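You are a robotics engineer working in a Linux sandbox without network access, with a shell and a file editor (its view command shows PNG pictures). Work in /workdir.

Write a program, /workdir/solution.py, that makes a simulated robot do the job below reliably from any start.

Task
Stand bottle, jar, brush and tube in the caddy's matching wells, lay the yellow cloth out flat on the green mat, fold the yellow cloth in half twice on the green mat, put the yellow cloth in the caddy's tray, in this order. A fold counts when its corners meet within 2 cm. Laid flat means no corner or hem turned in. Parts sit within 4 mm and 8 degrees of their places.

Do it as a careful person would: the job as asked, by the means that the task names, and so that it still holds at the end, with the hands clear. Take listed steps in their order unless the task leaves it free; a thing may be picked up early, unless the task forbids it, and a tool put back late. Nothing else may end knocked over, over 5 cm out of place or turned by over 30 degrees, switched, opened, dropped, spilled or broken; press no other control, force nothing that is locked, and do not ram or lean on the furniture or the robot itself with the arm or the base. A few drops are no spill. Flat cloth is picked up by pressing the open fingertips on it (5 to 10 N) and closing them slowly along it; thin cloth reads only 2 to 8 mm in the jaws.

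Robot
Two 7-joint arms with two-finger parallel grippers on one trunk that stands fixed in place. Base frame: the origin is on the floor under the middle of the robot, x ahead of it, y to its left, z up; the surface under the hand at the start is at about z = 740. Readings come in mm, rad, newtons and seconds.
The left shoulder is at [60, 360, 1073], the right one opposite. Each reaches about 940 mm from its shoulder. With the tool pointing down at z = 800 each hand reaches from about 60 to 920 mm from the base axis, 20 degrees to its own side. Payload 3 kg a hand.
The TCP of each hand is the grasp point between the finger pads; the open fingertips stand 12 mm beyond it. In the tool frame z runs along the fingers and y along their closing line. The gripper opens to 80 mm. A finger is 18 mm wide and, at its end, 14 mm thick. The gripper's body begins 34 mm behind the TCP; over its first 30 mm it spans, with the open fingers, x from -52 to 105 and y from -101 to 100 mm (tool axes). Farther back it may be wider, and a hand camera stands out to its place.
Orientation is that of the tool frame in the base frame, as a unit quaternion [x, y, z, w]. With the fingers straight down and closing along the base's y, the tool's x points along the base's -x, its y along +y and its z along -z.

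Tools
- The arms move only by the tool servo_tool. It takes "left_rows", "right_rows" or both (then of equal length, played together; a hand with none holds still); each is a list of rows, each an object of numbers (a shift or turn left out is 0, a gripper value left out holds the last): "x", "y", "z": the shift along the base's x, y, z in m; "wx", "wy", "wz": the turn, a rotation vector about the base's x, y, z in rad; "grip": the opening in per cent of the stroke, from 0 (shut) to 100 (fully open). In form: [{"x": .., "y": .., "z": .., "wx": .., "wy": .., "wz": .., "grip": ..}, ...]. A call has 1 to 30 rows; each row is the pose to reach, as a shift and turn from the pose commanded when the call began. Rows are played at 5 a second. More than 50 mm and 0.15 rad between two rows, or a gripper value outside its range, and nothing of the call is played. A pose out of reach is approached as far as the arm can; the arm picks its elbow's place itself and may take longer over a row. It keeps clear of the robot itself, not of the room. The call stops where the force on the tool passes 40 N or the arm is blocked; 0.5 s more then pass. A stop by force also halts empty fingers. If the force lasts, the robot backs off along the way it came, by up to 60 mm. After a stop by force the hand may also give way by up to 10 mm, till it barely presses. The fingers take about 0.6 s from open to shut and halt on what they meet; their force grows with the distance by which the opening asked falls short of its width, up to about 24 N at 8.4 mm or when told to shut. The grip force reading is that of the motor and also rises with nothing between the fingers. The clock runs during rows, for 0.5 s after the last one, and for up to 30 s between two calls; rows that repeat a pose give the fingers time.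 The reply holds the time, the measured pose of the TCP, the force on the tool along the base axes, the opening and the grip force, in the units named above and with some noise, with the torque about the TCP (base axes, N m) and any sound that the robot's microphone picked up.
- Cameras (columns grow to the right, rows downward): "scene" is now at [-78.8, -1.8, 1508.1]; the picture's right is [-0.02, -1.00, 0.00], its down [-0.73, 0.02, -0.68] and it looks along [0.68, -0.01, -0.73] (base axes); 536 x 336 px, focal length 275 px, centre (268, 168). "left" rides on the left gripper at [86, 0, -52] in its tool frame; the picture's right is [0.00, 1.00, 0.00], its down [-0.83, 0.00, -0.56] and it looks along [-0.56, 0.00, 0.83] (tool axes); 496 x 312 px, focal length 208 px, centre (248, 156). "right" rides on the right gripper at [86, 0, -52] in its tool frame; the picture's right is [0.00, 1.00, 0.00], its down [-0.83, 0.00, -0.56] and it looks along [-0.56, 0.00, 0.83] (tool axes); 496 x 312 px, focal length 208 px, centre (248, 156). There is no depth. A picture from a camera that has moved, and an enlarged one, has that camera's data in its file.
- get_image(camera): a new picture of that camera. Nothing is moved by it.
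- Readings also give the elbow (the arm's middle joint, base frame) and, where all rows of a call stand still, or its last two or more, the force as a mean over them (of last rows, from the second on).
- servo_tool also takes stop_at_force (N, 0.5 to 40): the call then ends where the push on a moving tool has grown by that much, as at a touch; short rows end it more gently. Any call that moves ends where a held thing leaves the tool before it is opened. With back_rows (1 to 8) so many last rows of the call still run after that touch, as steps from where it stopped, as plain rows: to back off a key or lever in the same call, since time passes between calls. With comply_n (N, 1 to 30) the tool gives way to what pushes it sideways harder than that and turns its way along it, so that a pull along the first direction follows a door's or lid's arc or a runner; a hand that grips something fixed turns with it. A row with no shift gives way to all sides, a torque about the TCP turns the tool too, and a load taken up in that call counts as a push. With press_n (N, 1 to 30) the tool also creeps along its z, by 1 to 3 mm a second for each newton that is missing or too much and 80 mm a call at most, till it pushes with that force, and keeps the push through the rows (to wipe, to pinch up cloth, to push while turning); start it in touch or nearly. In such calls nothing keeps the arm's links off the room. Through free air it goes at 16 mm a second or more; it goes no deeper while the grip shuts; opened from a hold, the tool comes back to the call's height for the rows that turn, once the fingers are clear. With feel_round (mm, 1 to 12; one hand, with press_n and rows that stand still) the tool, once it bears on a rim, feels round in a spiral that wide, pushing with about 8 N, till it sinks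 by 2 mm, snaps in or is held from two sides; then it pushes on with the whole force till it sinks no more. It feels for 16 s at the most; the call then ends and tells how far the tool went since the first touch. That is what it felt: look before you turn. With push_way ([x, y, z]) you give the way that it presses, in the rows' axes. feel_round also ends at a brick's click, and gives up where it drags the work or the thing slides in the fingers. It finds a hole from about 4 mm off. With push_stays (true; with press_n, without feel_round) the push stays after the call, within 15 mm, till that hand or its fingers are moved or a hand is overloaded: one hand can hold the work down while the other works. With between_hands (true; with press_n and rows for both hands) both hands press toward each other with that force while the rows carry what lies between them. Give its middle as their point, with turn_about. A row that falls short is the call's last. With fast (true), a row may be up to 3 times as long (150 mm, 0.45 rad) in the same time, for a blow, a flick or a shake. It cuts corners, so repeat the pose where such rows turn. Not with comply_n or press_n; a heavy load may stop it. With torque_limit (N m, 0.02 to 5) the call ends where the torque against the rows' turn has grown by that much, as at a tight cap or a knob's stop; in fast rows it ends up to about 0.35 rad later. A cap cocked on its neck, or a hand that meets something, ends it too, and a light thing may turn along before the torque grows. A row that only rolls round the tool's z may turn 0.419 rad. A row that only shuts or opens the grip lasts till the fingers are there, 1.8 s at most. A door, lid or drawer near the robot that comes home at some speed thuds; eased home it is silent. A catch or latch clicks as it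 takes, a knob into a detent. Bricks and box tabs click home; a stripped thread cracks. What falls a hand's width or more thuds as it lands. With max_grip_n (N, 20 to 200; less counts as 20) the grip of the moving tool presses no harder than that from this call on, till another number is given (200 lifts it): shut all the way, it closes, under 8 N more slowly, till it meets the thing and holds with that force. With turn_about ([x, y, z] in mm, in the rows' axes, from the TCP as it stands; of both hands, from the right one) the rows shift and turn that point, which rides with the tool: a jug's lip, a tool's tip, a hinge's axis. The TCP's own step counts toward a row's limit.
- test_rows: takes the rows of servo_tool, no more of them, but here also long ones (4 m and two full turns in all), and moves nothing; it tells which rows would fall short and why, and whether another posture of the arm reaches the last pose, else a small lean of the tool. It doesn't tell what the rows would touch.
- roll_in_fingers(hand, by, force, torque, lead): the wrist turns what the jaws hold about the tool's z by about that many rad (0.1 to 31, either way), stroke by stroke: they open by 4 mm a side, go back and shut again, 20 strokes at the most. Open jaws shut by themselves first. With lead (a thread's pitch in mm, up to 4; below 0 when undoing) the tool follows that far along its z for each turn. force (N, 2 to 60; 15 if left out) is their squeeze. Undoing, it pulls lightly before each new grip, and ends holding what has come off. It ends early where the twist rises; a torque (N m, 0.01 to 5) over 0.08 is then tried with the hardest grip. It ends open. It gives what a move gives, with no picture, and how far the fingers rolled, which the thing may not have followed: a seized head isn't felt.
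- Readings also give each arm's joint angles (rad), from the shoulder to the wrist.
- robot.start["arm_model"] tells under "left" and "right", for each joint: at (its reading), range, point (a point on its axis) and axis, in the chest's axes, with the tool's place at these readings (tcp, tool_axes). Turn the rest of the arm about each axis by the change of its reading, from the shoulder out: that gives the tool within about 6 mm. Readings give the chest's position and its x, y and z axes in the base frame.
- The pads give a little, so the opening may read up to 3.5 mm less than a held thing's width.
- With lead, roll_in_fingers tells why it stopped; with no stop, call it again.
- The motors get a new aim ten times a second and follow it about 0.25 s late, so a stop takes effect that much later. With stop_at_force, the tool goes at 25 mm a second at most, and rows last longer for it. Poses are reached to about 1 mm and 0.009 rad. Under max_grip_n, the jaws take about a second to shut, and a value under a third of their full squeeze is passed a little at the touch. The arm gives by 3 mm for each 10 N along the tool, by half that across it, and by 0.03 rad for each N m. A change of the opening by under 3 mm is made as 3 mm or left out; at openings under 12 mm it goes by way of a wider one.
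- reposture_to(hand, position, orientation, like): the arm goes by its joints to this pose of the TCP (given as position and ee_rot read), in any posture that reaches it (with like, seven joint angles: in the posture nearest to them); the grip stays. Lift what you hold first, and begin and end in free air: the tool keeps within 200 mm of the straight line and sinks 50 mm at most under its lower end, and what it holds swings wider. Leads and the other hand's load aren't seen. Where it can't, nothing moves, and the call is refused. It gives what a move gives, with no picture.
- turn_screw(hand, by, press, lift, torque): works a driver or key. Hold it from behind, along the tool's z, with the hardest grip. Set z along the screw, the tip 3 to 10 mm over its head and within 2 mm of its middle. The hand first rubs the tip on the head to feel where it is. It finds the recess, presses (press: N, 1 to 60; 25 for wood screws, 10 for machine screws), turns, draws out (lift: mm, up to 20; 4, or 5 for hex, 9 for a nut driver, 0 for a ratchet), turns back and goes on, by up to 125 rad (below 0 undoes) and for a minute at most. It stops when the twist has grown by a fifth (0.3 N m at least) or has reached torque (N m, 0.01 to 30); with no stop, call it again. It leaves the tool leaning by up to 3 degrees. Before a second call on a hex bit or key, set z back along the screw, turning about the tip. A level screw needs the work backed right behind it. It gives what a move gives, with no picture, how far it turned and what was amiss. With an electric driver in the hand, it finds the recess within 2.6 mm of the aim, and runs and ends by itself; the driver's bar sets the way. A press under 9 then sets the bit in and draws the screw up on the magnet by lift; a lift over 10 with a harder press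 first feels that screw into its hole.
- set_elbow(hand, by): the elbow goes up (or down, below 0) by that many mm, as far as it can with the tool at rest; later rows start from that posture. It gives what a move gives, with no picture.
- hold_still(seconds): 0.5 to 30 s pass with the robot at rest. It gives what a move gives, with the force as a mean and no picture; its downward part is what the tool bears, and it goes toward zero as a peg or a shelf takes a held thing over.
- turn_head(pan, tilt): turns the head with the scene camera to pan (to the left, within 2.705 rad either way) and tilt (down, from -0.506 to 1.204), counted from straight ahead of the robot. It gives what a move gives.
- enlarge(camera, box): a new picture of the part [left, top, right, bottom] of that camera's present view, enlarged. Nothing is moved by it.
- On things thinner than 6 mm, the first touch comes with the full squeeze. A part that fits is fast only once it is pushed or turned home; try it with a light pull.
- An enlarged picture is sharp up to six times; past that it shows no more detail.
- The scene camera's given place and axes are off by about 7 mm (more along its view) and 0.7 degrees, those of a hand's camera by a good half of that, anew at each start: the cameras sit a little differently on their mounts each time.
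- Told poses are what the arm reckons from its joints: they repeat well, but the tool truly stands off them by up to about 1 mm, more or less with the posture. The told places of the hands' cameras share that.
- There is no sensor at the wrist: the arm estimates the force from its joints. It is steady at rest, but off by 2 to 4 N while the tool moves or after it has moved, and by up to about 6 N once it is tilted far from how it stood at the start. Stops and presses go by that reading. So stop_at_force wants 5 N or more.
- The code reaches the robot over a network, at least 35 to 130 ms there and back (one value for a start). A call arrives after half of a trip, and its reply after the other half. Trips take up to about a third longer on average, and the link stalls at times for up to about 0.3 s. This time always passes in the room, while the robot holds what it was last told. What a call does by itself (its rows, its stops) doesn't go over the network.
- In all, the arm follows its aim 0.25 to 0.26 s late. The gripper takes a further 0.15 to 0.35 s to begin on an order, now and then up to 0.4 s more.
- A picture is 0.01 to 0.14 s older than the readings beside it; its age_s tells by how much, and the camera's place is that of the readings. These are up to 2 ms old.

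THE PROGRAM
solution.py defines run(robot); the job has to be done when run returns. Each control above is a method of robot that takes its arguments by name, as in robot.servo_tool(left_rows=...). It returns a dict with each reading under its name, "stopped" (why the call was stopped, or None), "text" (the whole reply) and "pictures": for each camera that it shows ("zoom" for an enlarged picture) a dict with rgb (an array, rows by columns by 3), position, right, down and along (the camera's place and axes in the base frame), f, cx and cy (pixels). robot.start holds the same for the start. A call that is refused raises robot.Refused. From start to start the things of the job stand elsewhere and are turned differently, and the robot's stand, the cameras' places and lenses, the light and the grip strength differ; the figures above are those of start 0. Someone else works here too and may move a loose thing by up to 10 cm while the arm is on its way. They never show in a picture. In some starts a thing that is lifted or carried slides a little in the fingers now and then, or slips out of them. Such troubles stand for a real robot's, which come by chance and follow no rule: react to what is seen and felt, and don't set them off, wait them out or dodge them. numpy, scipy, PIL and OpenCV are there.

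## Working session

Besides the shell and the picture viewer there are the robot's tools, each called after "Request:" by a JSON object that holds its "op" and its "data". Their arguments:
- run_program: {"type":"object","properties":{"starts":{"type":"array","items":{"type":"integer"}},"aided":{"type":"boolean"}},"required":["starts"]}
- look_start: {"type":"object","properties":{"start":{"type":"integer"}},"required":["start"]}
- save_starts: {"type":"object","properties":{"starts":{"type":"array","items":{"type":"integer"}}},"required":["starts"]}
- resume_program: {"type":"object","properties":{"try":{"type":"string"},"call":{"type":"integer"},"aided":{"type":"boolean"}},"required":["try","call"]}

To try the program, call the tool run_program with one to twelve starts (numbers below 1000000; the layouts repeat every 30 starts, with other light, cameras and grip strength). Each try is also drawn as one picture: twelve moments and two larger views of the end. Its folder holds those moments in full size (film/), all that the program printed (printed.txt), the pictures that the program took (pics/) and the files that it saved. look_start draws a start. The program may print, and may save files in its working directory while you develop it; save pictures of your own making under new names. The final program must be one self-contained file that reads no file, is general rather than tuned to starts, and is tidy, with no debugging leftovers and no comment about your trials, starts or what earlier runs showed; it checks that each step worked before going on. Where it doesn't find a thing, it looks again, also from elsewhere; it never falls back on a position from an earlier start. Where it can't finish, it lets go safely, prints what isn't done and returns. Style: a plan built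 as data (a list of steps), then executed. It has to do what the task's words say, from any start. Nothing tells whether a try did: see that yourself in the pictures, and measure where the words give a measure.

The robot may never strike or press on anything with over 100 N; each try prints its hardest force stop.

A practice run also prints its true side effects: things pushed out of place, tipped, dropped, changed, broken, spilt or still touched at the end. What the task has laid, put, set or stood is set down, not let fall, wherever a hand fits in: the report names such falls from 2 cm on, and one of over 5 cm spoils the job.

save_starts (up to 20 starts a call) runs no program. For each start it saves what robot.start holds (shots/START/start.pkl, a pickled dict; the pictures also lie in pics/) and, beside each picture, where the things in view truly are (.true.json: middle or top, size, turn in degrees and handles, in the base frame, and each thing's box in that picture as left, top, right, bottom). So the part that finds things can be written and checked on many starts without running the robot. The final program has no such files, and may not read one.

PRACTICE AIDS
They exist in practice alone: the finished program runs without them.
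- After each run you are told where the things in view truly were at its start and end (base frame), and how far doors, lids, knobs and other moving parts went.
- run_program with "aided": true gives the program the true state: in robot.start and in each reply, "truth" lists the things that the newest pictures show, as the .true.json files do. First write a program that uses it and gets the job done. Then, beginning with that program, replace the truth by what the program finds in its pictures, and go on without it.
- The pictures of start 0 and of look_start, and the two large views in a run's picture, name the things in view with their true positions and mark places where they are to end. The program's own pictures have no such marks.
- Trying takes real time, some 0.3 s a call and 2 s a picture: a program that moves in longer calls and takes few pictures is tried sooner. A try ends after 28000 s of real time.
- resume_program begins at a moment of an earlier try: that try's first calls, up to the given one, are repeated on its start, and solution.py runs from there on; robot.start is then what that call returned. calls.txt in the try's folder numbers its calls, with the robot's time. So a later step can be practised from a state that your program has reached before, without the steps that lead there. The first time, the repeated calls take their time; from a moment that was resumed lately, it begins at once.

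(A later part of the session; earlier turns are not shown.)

View /workdir/tmp/s.png

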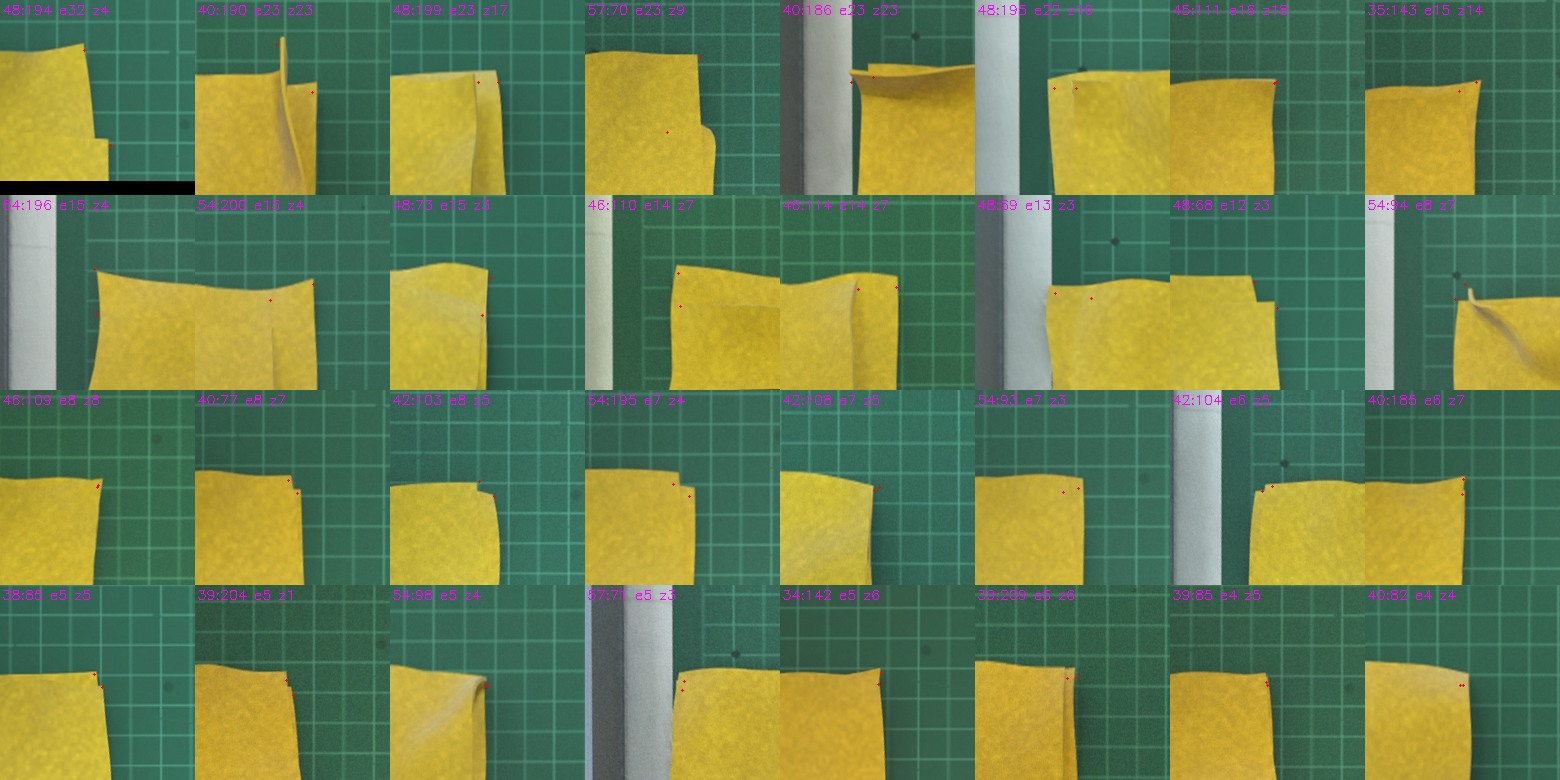

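```bash
cd /workdir; wc -l src/*.py; cat src/10_base.py
```

```text
   392 src/10_base.py
   322 src/20_see.py
   396 src/30_items.py
   142 src/40_shape.py
   255 src/50_hold.py
   253 src/60_flat.py
   197 src/70_fold.py
    72 src/90_run.py
  2029 total
"""Stands four things in a caddy's wells, then spreads a cloth on a mat, folds it twice and lays it in the tray.

Lengths are in mm and angles in rad, in the base frame. A pose is (x, y, z, lean x, lean y, yaw): the fingers
point down, are turned by the yaw (0: closing along y, camera towards the robot) and then lean that way.
"""
from contextlib import suppress
from dataclasses import dataclass, replace
from functools import cached_property, partial
from itertools import islice, product
from typing import Callable

import cv2
import numpy as np
from scipy import ndimage, optimize
from scipy.spatial.transform import Rotation

LEFT, RIGHT = "left", "right"
HANDS = (LEFT, RIGHT)
OTHER = {LEFT: RIGHT, RIGHT: LEFT}
UP = np.array([0.0, 0.0, 1.0])
TABLE = 740.0
FINGERTIP = 12.0
STROKE = 80.0
SHOULDER = {LEFT: np.array([60.0, 360.0, 1073.0]), RIGHT: np.array([60.0, -360.0, 1073.0])}
PARKING = {LEFT: (445.0, 420.0, 1050.0), RIGHT: (480.0, -450.0, 1050.0)}
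YAW_RANGE = {LEFT: (-3.45, 1.9), RIGHT: (-1.9, 3.45)}
FINGERS_DOWN = Rotation.from_quat([0, 1, 0, 0])


class Setback(Exception):
    """A step went otherwise than meant; it may be tried again."""


# ---------------------------------------------------------------- geometry

def unit(vector):
    return np.asarray(vector, float) / (np.linalg.norm(vector, axis=-1, keepdims=True) + 1e-9)


def heading(vector):
    return float(np.arctan2(vector[1], vector[0]))


def towards(angle):
    return np.array([np.cos(angle), np.sin(angle), 0.0])


def wrapped(angle):
    return (angle + np.pi) % (2 * np.pi) - np.pi


def level(point, z):
    return np.array([point[0], point[1], z], float)


def apart(a, b):
    """The distance of two points as seen from above."""
    return float(np.hypot(a[0] - b[0], a[1] - b[1]))


def pose(point, yaw, lean=0.0, lean_heading=0.0):
    return np.r_[point, lean * towards(lean_heading)[:2], yaw]


def shifted(p, shift):
    return np.r_[p[:3] + shift, p[3:]]


def rotation(p):
    return Rotation.from_rotvec([p[4], -p[3], 0]) * Rotation.from_euler("z", p[5]) * FINGERS_DOWN


def pose_of(point, turn, yaw):
    """The pose with that rotation, and with a yaw near the given one."""
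    axis = turn.apply(UP)
    p = pose(point, 0.0, np.arccos(np.clip(-axis[2], -1, 1)), heading(axis))
    p[5] = yaw + wrapped((turn.inv() * rotation(p)).as_rotvec()[2] - yaw)
    return p


def bearing(hand, point):
    return heading(np.asarray(point)[:2] - SHOULDER[hand][:2])


def within_reach(hand, p, spare=19.0):
    """The wrist lies 207 mm behind the TCP and 88 mm to its side, at most 719 mm from the shoulder."""
    axis = rotation(p).apply(UP)
    arm = p[:3] - 207 * axis - SHOULDER[hand]
    along = arm @ axis
    return np.hypot(np.linalg.norm(arm - along * axis) - 88, along) < 719 - spare


def reaching(hand, p):
    """The pose, with the fingers leant away from the shoulder as little as the arm needs to get there."""
    for lean in np.arange(0, 1.2, 0.03):
        leant = p + pose(np.zeros(3), 0.0, lean, bearing(hand, p))
        if within_reach(hand, leant):
            return leant
    raise Setback(f"a place is beyond the reach of the {hand} hand")


def yaw_choices(hand, point, yaw, period=2 * np.pi):
    """The turns that equal the yaw up to the period and that the wrist can make at this point."""
    low, high = bearing(hand, point) + np.array(YAW_RANGE[hand])
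    return [y for y in yaw + period * np.arange(-5, 6) if low <= y <= high]


@dataclass
class Frame:
    """A level frame: u runs along its heading, v to the left of that, heights count from the table."""
    origin: np.ndarray
    angle: float

    @property
    def u(self):
        return towards(self.angle)

    @property
    def v(self):
        return towards(self.angle + np.pi / 2)

    def at(self, u, v, height=0.0):
        u, v, height = (np.asarray(a, float)[..., None] for a in (u, v, height))
        return level(self.origin, TABLE) + u * self.u + v * self.v + height * UP

    def local(self, point):
        offset = np.asarray(point)[..., :2] - self.origin[:2]
        return np.stack([offset @ self.u[:2], offset @ self.v[:2]], -1)


# ---------------------------------------------------------------- arms

class Arms:
    """Moves the hands along paths of poses and keeps the newest readings."""

    def __init__(self, robot):
        self.robot = robot
        self.readings = robot.start
        self.yaw = {hand: 0.0 for hand in HANDS}
        self.grip_limit = 200

    def position(self, hand):
        return np.array(self.readings[f"{hand}_position"], float)

    def rotation(self, hand):
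        return Rotation.from_quat(self.readings[f"{hand}_ee_rot"])

    def width(self, hand):
        return self.readings[f"{hand}_gripper_width"]

    def squeeze(self, hand):
        return self.readings[f"{hand}_grip_force"]

    def force(self, hand):
        return np.array(self.readings[f"{hand}_wrist_force"], float)

    def height(self, hand):
        return self.position(hand)[2] - TABLE

    def span(self):
        return apart(*map(self.position, HANDS))

    def holds(self, hand):
        return self.width(hand) > 0.7 and self.squeeze(hand) > 2

    def pose(self, hand):
        return pose_of(self.position(hand), self.rotation(hand), self.yaw[hand])

    def play(self, rows, **options):
        """One call of servo_tool; gives the reason of a stop, or None."""
        self.readings = self.robot.servo_tool(**{f"{hand}_rows": r for hand, r in rows.items()}, **options)
        trace(self, rows, options)  #D
        return self.readings["stopped"]

    def jaws(self, openings, **options):
        """Goes through the openings (mm; one or a list for each hand) without moving the arms."""
        return self.play({hand: [{"grip": float(100 * w / STROKE)} for w in np.atleast_1d(widths)]
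                          for hand, widths in openings.items()}, **options)

    def rest(self, seconds):
        self.readings = self.robot.hold_still(seconds=seconds)

    def is_twisted(self, hand):
        """Whether the upper arm or the forearm has rolled far from the plain posture."""
        angles = self.readings[f"{hand}_joint angles"]
        return abs(angles[2]) > 0.45 or abs(angles[4]) > 1.5

    def reposture(self, hand, p):
        """Takes an arm to a pose by its joints, in the plain posture if there is one. Only in free air."""
        plain = [bearing(hand, p), 0.0, 0.0, 2.1, 0.0, 1.0, float(bearing(hand, p) - p[5])]
        with suppress(self.robot.Refused):
            self.readings = self.robot.reposture_to(hand=hand, position=p[:3].tolist(),
                                                    orientation=rotation(p).as_quat().tolist(), like=plain)
            self.yaw[hand] = p[5]
        log(" unwound", hand, self.readings["time"], np.array(self.readings[f"{hand}_joint angles"]))  #D

    def unwind(self, hand):
        if self.is_twisted(hand):
            self.reposture(hand, self.pose(hand))

    def move(self, paths, step=45.0, gently=False, dwell=0, opening=None, may_stop=False, **options):
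        """Leads each hand through its poses, by at most step mm a row. Gives the reason of a stop, or None."""
        ways = {hand: np.vstack([self.pose(hand), np.atleast_2d(path)]) for hand, path in paths.items()}
        costs = np.max([[self._rows_needed(a, b, step) for a, b in zip(way, way[1:])] for way in ways.values()], 0)
        marks = np.r_[0, np.cumsum(costs)]
        count = int(np.ceil(marks[-1])) + (3 if gently else 0)
        speeds = np.minimum(np.minimum(np.arange(count) + 1, count - np.arange(count)), 4 if gently else 1)
        times = marks[-1] * np.r_[0, np.cumsum(speeds) / speeds.sum(), [1] * dwell]
        samples = {hand: np.stack([np.interp(times, marks, column) for column in way.T], 1)
                   for hand, way in ways.items()}
        return self.follow(samples, opening, may_stop, **options)

    def follow(self, samples, opening=None, may_stop=False, **options):
        """Plays one row for each pose but the first, which is where the hand stands."""
        for first in range(0, max(map(len, samples.values())) - 1, 30):
            parts = {hand: np.array(poses[first:first + 31]) for hand, poses in samples.items()}
            stop = self.play({hand: [self._row(poses[0], p, (opening or {}).get(hand)) for p in poses[1:]]
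                              for hand, poses in parts.items()}, **options)
            for hand, poses in parts.items():
                self._follow_yaw(hand, poses)
            if stop and may_stop:
                return stop
            if stop or not all(self._is_at(hand, poses[-1]) for hand, poses in parts.items()):
                raise Setback(stop or "an arm fell short of its aim")
        return None

    def perform(self, paths, openings):
        """Plays one row for each pose, with the opening that belongs to it."""
        stop = self.play({hand: [self._row(self.pose(hand), p, opening) for p, opening in zip(path, openings)]
                          for hand, path in paths.items()})
        if stop:
            raise Setback(stop)

    def shift(self, hands, shift, **options):
        return self.move({hand: shifted(self.pose(hand), shift) for hand in hands}, **options)

    def _is_at(self, hand, p):
        turn = (self.rotation(hand) * rotation(p).inv()).magnitude()
        return np.linalg.norm(self.position(hand) - p[:3]) < 12 and turn < 0.1

    def _follow_yaw(self, hand, poses):
        misfits = [np.linalg.norm(p[:3] - self.position(hand))
                   + 300 * (self.rotation(hand) * rotation(p).inv()).magnitude() for p in poses]
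        self.yaw[hand] = poses[int(np.argmin(misfits)), 5]

    @staticmethod
    def _rows_needed(a, b, step):
        turn = 20 * max((rotation(p + (b - a) / 20) * rotation(p).inv()).magnitude() for p in (a, (a + b) / 2, b))
        return max(np.linalg.norm(b[:3] - a[:3]) / step, turn / 0.14, 1e-3)

    @staticmethod
    def _row(start, p, opening):
        change = np.r_[(p[:3] - start[:3]) / 1000, (rotation(p) * rotation(start).inv()).as_rotvec()]
        row = dict(zip(("x", "y", "z", "wx", "wy", "wz"), map(float, change)))
        if opening is not None:
            row["grip"] = float(100 * opening / STROKE)
        return row


# ---------------------------------------------------------------- pictures

class View:
    """A picture with its camera."""

    def __init__(self, picture, shift=0.0, white=None):
        self.rgb = np.asarray(picture["rgb"], np.float32)
        self.white = self._brightest_tone() if white is None else white
        self.position = np.array(picture["position"], float) + shift
        self.axes = np.array([picture["right"], picture["down"], picture["along"]], float)
        self.focal = picture["f"]
        self.centre = np.array([picture["cx"], picture["cy"]], float)
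        self.hidden = np.zeros(self.rgb.shape[:2], np.float32)

    def _brightest_tone(self):
        light = self.rgb.sum(2)
        low, high = np.percentile(light, [85, 97])
        return np.median(self.rgb[(light >= low) & (light <= high)], 0)

    @cached_property
    def tones(self):
        """Logarithms, against white, of each pixel's lightness, of red over green and of blue over green."""
        r, g, b = np.moveaxis(np.log((cv2.GaussianBlur(self.rgb, (0, 0), 0.6) + 6) / (self.white + 6)), -1, 0)
        return np.dstack([(r + g + b) / 3, r - g, b - g]).astype(np.float32)

    def likeness(self, tone):
        """How well each pixel fits a tone, from 0 to 1."""
        shaded, lit, spread = np.array(tone, np.float32)
        offset, way = (self.tones - shaded) / spread, (lit - shaded) / spread
        nearest = np.clip(offset @ way / (way @ way), 0, 1)[..., None] * way
        return np.exp(-0.5 * ((offset - nearest) ** 2).sum(2))

    def project(self, points):
        seen = (np.asarray(points, float) - self.position) @ self.axes.T
        return self.centre + self.focal * seen[..., :2] / np.maximum(seen[..., 2:], 1.0)

    def rays(self, pixels):
        slopes = (np.asarray(pixels, float) - self.centre) / self.focal
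        return np.concatenate([slopes, np.ones_like(slopes[..., :1])], -1) @ self.axes

    def on_level(self, pixels, z):
        rays = self.rays(pixels)
        return self.position + rays * (z - self.position[2]) / rays[..., 2:]

    def sample(self, image, points, outside=0.0):
        """The image's values where a grid of points shows in it."""
        pixels = (self.project(points) - 0.5).astype(np.float32)
        return cv2.remap(image, pixels[..., 0], pixels[..., 1], cv2.INTER_LINEAR, borderValue=(outside,) * 4)

    def hide(self, points):
        """Marks what lies behind the hull of the points as not shown."""
        if ((points - self.position) @ self.axes[2]).min() > 20:
            cv2.fillConvexPoly(self.hidden, cv2.convexHull(self.project(points).astype(np.int32)), 1.0)

    def shows(self, points):
        return self.sample(self.hidden, points, outside=1.0) < 0.01


class Grid:
    """A square raster in a level frame, for pictures that are redrawn as seen from straight above."""

    def __init__(self, frame, half, cell):
        self.frame, self.cell = frame, cell
        self.steps = np.arange(-half, half + cell / 2, cell)

    def points(self, height):
        return self.frame.at(*np.meshgrid(self.steps, self.steps), height)

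    def place(self, column_row, height=0.0):
        u, v = np.moveaxis(self.steps[0] + self.cell * np.asarray(column_row, float), -1, 0)
        return self.frame.at(u, v, height)


class Cameras:
    """Takes pictures, and corrects each hand camera's place by where it sees the finger pads."""

    PADS_APART = 94.0
    PADS_MIDDLE = np.array([-2.6, 0.2, 3.6])

    def __init__(self, arms):
        self.arms = arms
        self.error = {hand: np.zeros(3) for hand in HANDS}
        self.white = {}

    def look(self, camera, around=None):
        """A picture; enlarged to the given points, if there are any."""
        shift = self.arms.rotation(camera).apply(self.error[camera]) if camera in HANDS else 0.0
        view = View(self.arms.robot.get_image(camera=camera)["pictures"][camera], shift, self.white.get(camera))
        if around is not None:
            pixels, size = view.project(around), view.rgb.shape[1::-1]
            box = np.r_[np.clip(pixels.min(0), 0, np.subtract(size, 20)), np.clip(pixels.max(0), 20, size)]
            reply = self.arms.robot.enlarge(camera=camera, box=[int(b) for b in box])
            view = View(reply["pictures"]["zoom"], shift, view.white)
        for hand in HANDS:
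            self._hide_fingers(view, hand)
        keep(self.arms, camera, view)  #D
        return view

    def calibrate(self, hand):
        """The jaws have to be open, before a ground that is lighter than the pads, with the table in view."""
        self.error[hand] = np.zeros(3)
        self.white.pop(hand, None)
        view = self.look(hand)
        light = cv2.GaussianBlur(view.rgb.max(2), (0, 0), 0.7)
        middles, areas = [], []
        for left, right in ((95, 200), (296, 400)):
            part = light[190:305, left:right]
            dark = ndimage.binary_opening(part < 1.3 * np.percentile(part, 5) + 22, np.ones((3, 3)))
            rows, columns = np.nonzero(largest_patch(dark))
            middles.append([columns.mean() + left + 0.5, rows.mean() + 190.5])
            areas.append(len(rows))
        rays = view.rays(middles)
        seen = view.position + rays.mean(0) * self.PADS_APART / np.linalg.norm(rays[0] - rays[1])
        error = self.PADS_MIDDLE - self.arms.rotation(hand).inv().apply(seen - self.arms.position(hand))
        shapes = np.array(areas) / (middles[1][0] - middles[0][0]) ** 2
        log("error", hand, error, shapes * 1000)  #D
        if np.linalg.norm(error) > 22 or shapes.min() < 0.034 or shapes.max() > 0.05:
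            raise Setback(f"the {hand} camera does not show the finger pads clearly")
        self.error[hand], self.white[hand] = error, view.white

    def _hide_fingers(self, view, hand):
        gap = self.arms.width(hand) / 2
        for side in (-1, 1):
            tip = [(x, side * (gap + y), FINGERTIP + 2) for x in (-11, 11) for y in (-2, 17)]
            root = [(x, side * (gap + y), -30) for x in (-20, 24) for y in (-2, 40)]
            view.hide(self.arms.position(hand) + self.arms.rotation(hand).apply(tip + root))


def largest_patch(mask):
    labels, count = ndimage.label(mask)
    return labels == 1 + np.argmax(np.bincount(labels.ravel(), minlength=2)[1:]) if count else mask
```

```bash
cd /workdir; cat src/70_fold.py src/90_run.py
```

```text
# ---------------------------------------------------------------- folding the cloth and putting it away

SLIDE_PRESS, SLIDE_OPENING = 6.0, 60.0

# Ways of the nearer fingertip of each hand, as (v, height, roll, opening). These count from the table's edge.
BEFORE_THE_EDGE = [(-50, 70, 0.2, 70), (-50, 10, 1.0, 70), (-48, -32, 1.0, 70)]
UNDER_THE_HEM = [(-7, -32, 1.0, 70)]
CLOSING = [(-5, 3, 1.0, opening) for opening in (70, 59, 48, 36, 24, 14, 8, 3, 0, 0)]
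RAISING = [(-5, 55, 0.6, 0), (-5, 150, 0.25, 0), (22, 143, 0.0, 0)]
LIFTING_OFF = [(-5, 55, 0.6, 0), (15, 110, 0.3, 0), (50, 185, 0.0, 0)]

# These count from where the hem is set down. As the jaws open, the flap that they held is stroked flat.
FORWARDS = [(-45, 52, -0.2, 0), (0, 6, -0.25, 0)]
STROKING_FORWARDS = [(-3, 6, -0.25, 10), (-6, 7, -0.125, 22), (-8, 10, 0, 36), (-8, 17, 0, 46), (-8, 17, 0, 46),
                     (-1, 16, 0, 46), (6, 13, 0, 46), (12, 9, 0, 46), (19, 5, 0, 46)]
BACKWARDS = [(100, 175, 0.0, 0), (100, 130, 0.0, 0), (50, 60, 0.15, 0), (0, 6, 0.25, 0)]
STROKING_BACKWARDS = [(-7, 5, 0.25, 10), (-16, 6, 0.125, 22), (-24, 10, 0, 30), (-24, 18, 0, 30), (-24, 18, 0, 30),
                      (-31, 17, 0, 30), (-37, 14, 0, 30), (-43, 10, 0, 30)]

# Ways of the cloth's middle over the mat, as (u, v, turn).
STRIP_TURN = [(-138, -70, -0.26), (-138, -58, -0.52), (-140, -48, -0.79), (-145, -42, -1.05), (-152, -38, -1.31),
              (-160, -34, -np.pi / 2)]
PACKET_TURN = [(-160, -85, -0.8), (-160, -100, -np.pi / 2)]


@dataclass(frozen=True)
class Hem:
    """How the hands take a hem at the table's edge, and lay it down."""
    lane: float         # where its middle is along the mat
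    overhang: float
    insets: dict        # of the hands from its ends
    leans: dict         # of the hands, apart
    bed: float          # the height of what it is laid on
    short: float        # by how much the fingertips stay short of where it is to lie


SINGLE_HEM = Hem(-147.0, 24.0, {LEFT: 14.0, RIGHT: 14.0}, {LEFT: 0.0, RIGHT: 0.0}, 3.0, 12.0)
DOUBLE_HEM = Hem(-160.0, 26.0, {LEFT: 10.0, RIGHT: 14.0}, {LEFT: 0.21, RIGHT: 0.33}, 8.0, 19.0)
FOURFOLD_HEM = replace(DOUBLE_HEM, overhang=27.0, bed=10.0)
LEAST_HALF_HEM = 72.0


def facing(hand, frame, u, v, height, lean=0.0):
    """The pose in which the hand faces the other one along the frame's u."""
    yaw = frame.angle + np.pi * (hand == RIGHT)
    return pose(frame.at(u, v, height), yaw, lean, yaw)


def fingertip_way(frames, hem, way, bed=0.0):
    """The poses that lead the inner edge of each nearer fingertip that way through its hand's frame."""
    paths = {hand: [] for hand in HANDS}
    for (v, height, roll, opening), (hand, frame) in product(way, frames.items()):
        upright, rolled = facing(hand, frame, 0, v, bed + height, hem.leans[hand]), Rotation.from_rotvec(roll * frame.u)
        turn = rolled * rotation(upright)
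        point = upright[:3] - FINGERTIP * turn.apply(UP) + opening / 2 * rolled.apply(frame.v)
        paths[hand].append(reaching(hand, pose_of(point, turn, upright[5])))
    return paths


def openings_of(way):
    return [opening for *_, opening in way]


class Folding(Spreading):
    """Slides the near hem over the table's edge, takes it there by its faces and lays it where it belongs."""

    def slide(self, frames, stands):
        """Presses the open fingertips on the cloth, each hand at its (u, v, lean), and moves from frame to frame."""
        def poses(frame, height=None):
            return {hand: reaching(hand, facing(hand, frame, u, v, height or self.arms.height(hand), lean))
                    for hand, (u, v, lean) in stands.items()}

        self.bench.travel(poses(frames[0], 50), dict.fromkeys(stands, SLIDE_OPENING))
        self.arms.move(poses(frames[0], 24), step=8, stop_at_force=15, may_stop=True)
        self.arms.jaws(dict.fromkeys(stands, [SLIDE_OPENING] * 6), press_n=SLIDE_PRESS)
        self.arms.move({hand: [poses(frame)[hand] for frame in frames[1:]] for hand in stands},
                       step=10, gently=True, press_n=SLIDE_PRESS)
        log(" slid", [self.arms.height(h).round(1).item() for h in stands], [self.arms.force(h).tolist() for h in stands])  #D
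        self.arms.shift(stands, 40 * UP, step=15)
        snap(self, "slid")  #D

    def turn(self, way, stands):
        """Turns the folded cloth by a quarter, clockwise."""
        mat, (a, b, c, d) = self.bench.mat, self.corners(self.cloth)
        start = middle_between({LEFT: (a + d) / 2, RIGHT: (b + c) / 2})
        self.slide([start, *(Frame(mat.at(u, v), mat.angle + turn) for u, v, turn in way)], stands)

    def turn_strip(self):
        a, b, _, d = self.corners(self.cloth)
        if apart(a, b) > apart(a, d):
            self.turn(STRIP_TURN, {LEFT: (-98, 0, 0.12), RIGHT: (98, 0, 0.12)})

    def turn_packet(self):
        self.turn(PACKET_TURN, {RIGHT: (0, 0, 0.0)})

    def find_ends(self, hem, ends):
        """From close by: the ends of the near hem, and the v of the table's edge."""
        middle, half = middle_between(ends), max(apart(*ends.values()) / 2, LEAST_HALF_HEM)
        self.bench.travel({hand: reaching(hand, facing(hand, middle, SIDEWAYS[hand] * (half - hem.insets[hand]),
                                                       15, 90, hem.leans[hand])) for hand in HANDS})
        views = {hand: self.cameras.look(hand) for hand in HANDS}
        ends = {hand: Silhouette(views[hand], end, 80, 0.5, hem.bed).corner(-middle.v, SIDEWAYS[hand] * middle.u)
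                for hand, end in ends.items()}
        for hand in HANDS: self.cameras.look(hand, circle(ends[hand], 40)); true_cloth(self.bench.mat, "sideview")  #D
        log(" hem", self.bench.mat.local(list(ends.values()))); true_cloth(self.bench.mat, "hem")  #D
        return ends, find_brink(views.values(), self.bench.mat, self.bench.mat_half)

    def take_at_edge(self, hem):
        """Ends with the near hem in both hands. Gives for each of them its frame on the table's edge."""
        mat, ends = self.bench.mat, dict(zip(HANDS, self.corners(self.cloth)))
        for _ in range(3):
            ends, brink = self.find_ends(hem, ends)
            edge, half = Frame(mat.at(hem.lane, brink), mat.angle), max(apart(*ends.values()) / 2, LEAST_HALF_HEM)
            places = {hand: SIDEWAYS[hand] * (half - hem.insets[hand]) for hand in HANDS}
            self.slide([middle_between(ends), Frame(edge.at(0, -hem.overhang), edge.angle)],
                       {hand: (u, 88, hem.leans[hand]) for hand, u in places.items()})
            frames = {hand: Frame(edge.at(u, 0), edge.angle) for hand, u in places.items()}
            if self.grip(hem, frames):
                return frames
            ends = {hand: edge.at(SIDEWAYS[hand] * half, -hem.overhang) for hand in HANDS}
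        raise Setback("the hem could not be gripped")

    def grip(self, hem, frames):
        """Takes the overhanging hem from below and above. Where a hand misses it, both leave it as it lay."""
        way = partial(fingertip_way, frames, hem)
        self.arms.move(way(BEFORE_THE_EDGE), step=25, opening=dict.fromkeys(HANDS, openings_of(CLOSING)[0]))
        self.arms.move(way(UNDER_THE_HEM), step=12, stop_at_force=15)
        self.arms.move(way(CLOSING[:1]), step=8)
        self.arms.perform(way(CLOSING[1:]), openings_of(CLOSING[1:]))
        for force in (20, 200):
            self.arms.jaws(dict.fromkeys(HANDS, 0), max_grip_n=force)
        snap(self, "shut", HANDS)  #D
        if all(map(self.arms.holds, HANDS)):
            self.held = {hand: Pinch(frame.origin, -frame.v, 0.0, self.arms.yaw[hand]) for hand, frame in frames.items()}
            return True
        self.arms.perform(way(CLOSING[::-1]), openings_of(CLOSING[::-1]))
        self.arms.move(way(UNDER_THE_HEM + BEFORE_THE_EDGE[::-1]), step=15)
        return False

    def lay_down(self, hem, frames, lowering, stroking):
        way = partial(fingertip_way, frames, hem, bed=hem.bed)
        self.arms.move(way(lowering), step=12, gently=True)
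        snap(self, "down", HANDS)  #D
        self.check_hold()
        self.arms.perform(way(stroking), openings_of(stroking))
        self.held = {}
        self.arms.jaws(dict.fromkeys(HANDS, openings_of(stroking)[-1:] * 6), press_n=SLIDE_PRESS)
        self.arms.shift(HANDS, 45 * UP, step=15)
        snap(self, "folded", HANDS)  #D

    def fold(self, hem):
        """Lifts the near hem, looks where the far corners have come to lie, and lays it on them."""
        self.throws, self.last = MOST_THROWS, None
        frames, far = self.take_at_edge(hem), {}
        self.arms.move(fingertip_way(frames, hem, RAISING), step=15, gently=True)
        self.check_hold()
        for hand, frame in frames.items():
            cloth = Silhouette(self.cameras.look(hand), frame.at(0, 175), 110, 0.5, hem.bed)
            far[hand] = frame.local(cloth.corner(frame.v, SIDEWAYS[hand] * frame.u))
            log(" far", hand, self.bench.mat.local(frame.at(*far[hand]))); true_cloth(self.bench.mat, "apex")  #D
        aside = np.mean([far[hand][0] - SIDEWAYS[hand] * hem.insets[hand] for hand in HANDS])
        aims = {hand: Frame(frame.at(aside, far[hand][1] - hem.short), frame.angle) for hand, frame in frames.items()}
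        self.lay_down(hem, aims, FORWARDS, STROKING_FORWARDS)

    def put_away(self):
        """Carries the packet by its open side, so that its layers stay together, and lays it in the tray."""
        self.bench.survey_caddy()
        self.bench.park(LEFT)
        tray, frames = self.bench.caddy, self.take_at_edge(FOURFOLD_HEM)
        self.arms.move(fingertip_way(frames, FOURFOLD_HEM, LIFTING_OFF), step=15, gently=True)
        self.check_hold()
        snap(self, "apex")  #D
        half = apart(*(frame.origin for frame in frames.values())) / 2
        aims = {hand: Frame(tray.at(SIDEWAYS[hand] * half, -40), tray.angle) for hand in HANDS}
        self.lay_down(FOURFOLD_HEM, aims, BACKWARDS, STROKING_BACKWARDS)

    def check_half(self):
        self.expect(SIDE, SIDE / 2, 24)
        close_ups(self, RIGHT, 2, 3)  #D

    def check_quarter(self):
        self.expect(SIDE / 2, SIDE / 2, 28)
        close_ups(self, RIGHT, 1, 2)  #D

    def check_put_away(self):
        tray = self.bench.caddy
        self.bench.park(*HANDS)
        self.bench.travel({LEFT: pose(tray.at(0, -20, 240), tray.angle + np.pi / 2)})
        rough = Silhouette(self.cameras.look(LEFT), tray.origin, 300, height=FLOOR + 4)
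        margins = rough.outline + 30 * unit(rough.outline - rough.middle)
        self.cloth = Silhouette(self.cameras.look(LEFT, margins), rough.middle, 300, height=FLOOR + 4)
        true_cloth(tray, "intray"); shape(self); log(" tray", tray.local(self.cloth.outline).min(0), tray.local(self.cloth.outline).max(0))  #D
        close_ups(self, LEFT, 1)  #D
        if np.abs(tray.local(self.cloth.outline)).max() > TRAY_HALF:
            raise Setback("the cloth does not lie within the tray")


# ---------------------------------------------------------------- the plan

TIME_LIMIT = 3000.0


@dataclass
class Step:
    """Both act and check raise a Setback where something is amiss."""
    name: str
    act: Callable
    check: Callable
    tries: int
    builds_on_last: bool = False


def make_plan(bench, stowing, folding):
    return [
        Step("find the mat, the caddy and the items", bench.look_round, bench.survey_caddy, 4),
        *[Step(f"stand the {item.name} in its well", partial(stowing.stand, item), partial(stowing.check, item),
               tries=12, builds_on_last=item is not ITEMS[0]) for item in ITEMS],
        Step("find the cloth", bench.survey_mat, folding.survey, 3),
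        Step("lay the cloth out flat on the mat", folding.lay_out, folding.check_flat, 120),
        Step("fold the cloth in half", partial(folding.fold, SINGLE_HEM), folding.check_half, 40, builds_on_last=True),
        Step("turn the strip", folding.turn_strip, folding.check_half, 40, builds_on_last=True),
        Step("fold the cloth in half again", partial(folding.fold, DOUBLE_HEM), folding.check_quarter, 40, builds_on_last=True),
        Step("turn the packet", folding.turn_packet, folding.check_quarter, 40, builds_on_last=True),
        Step("put the cloth in the tray", folding.put_away, folding.check_put_away, 6, builds_on_last=True),
        Step("leave all items in their wells", stowing.restore, partial(stowing.check, ITEMS[-1]), 6),
    ]


def succeeds(robot, name, *actions):
    try:
        for action in actions:
            action()
    except (Setback, robot.Refused) as trouble:
        setback(name, trouble)  #D
        return False
    return True


def execute(robot, plan, arms, recover):
    """Works through the plan. After a setback it goes back to the last step whose result is still there."""
    index = 0
    while index < len(plan) and plan[index].tries > 0 and arms.readings["time"] < TIME_LIMIT:
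        step = plan[index]
        step.tries -= 1
        if succeeds(robot, step.name, step.act):
            if succeeds(robot, step.name, step.check):
                done(step.name, arms)  #D
                index += 1
                continue
        else:
            succeeds(robot, "let go", recover)
            if not step.builds_on_last and succeeds(robot, step.name, step.check):
                index += 1
                continue
        while plan[index].builds_on_last and not succeeds(robot, plan[index - 1].name, plan[index - 1].check):
            index -= 1
    return plan[index:]


def run(robot):
    robot = prepare(robot)  #D
    bench = Bench(robot)
    stowing, folding = Stowing(bench), Folding(bench)
    plan = make_plan(bench, stowing, folding)
    plan = trimmed(plan, bench, folding)  #D
    left_over = execute(robot, plan, bench.arms, folding.let_go)
    succeeds(robot, "let go", folding.let_go)
    left_over = left_over[:1]  #D
    print("Not done: " + "; ".join(step.name for step in left_over) if left_over else "All is done.")
```

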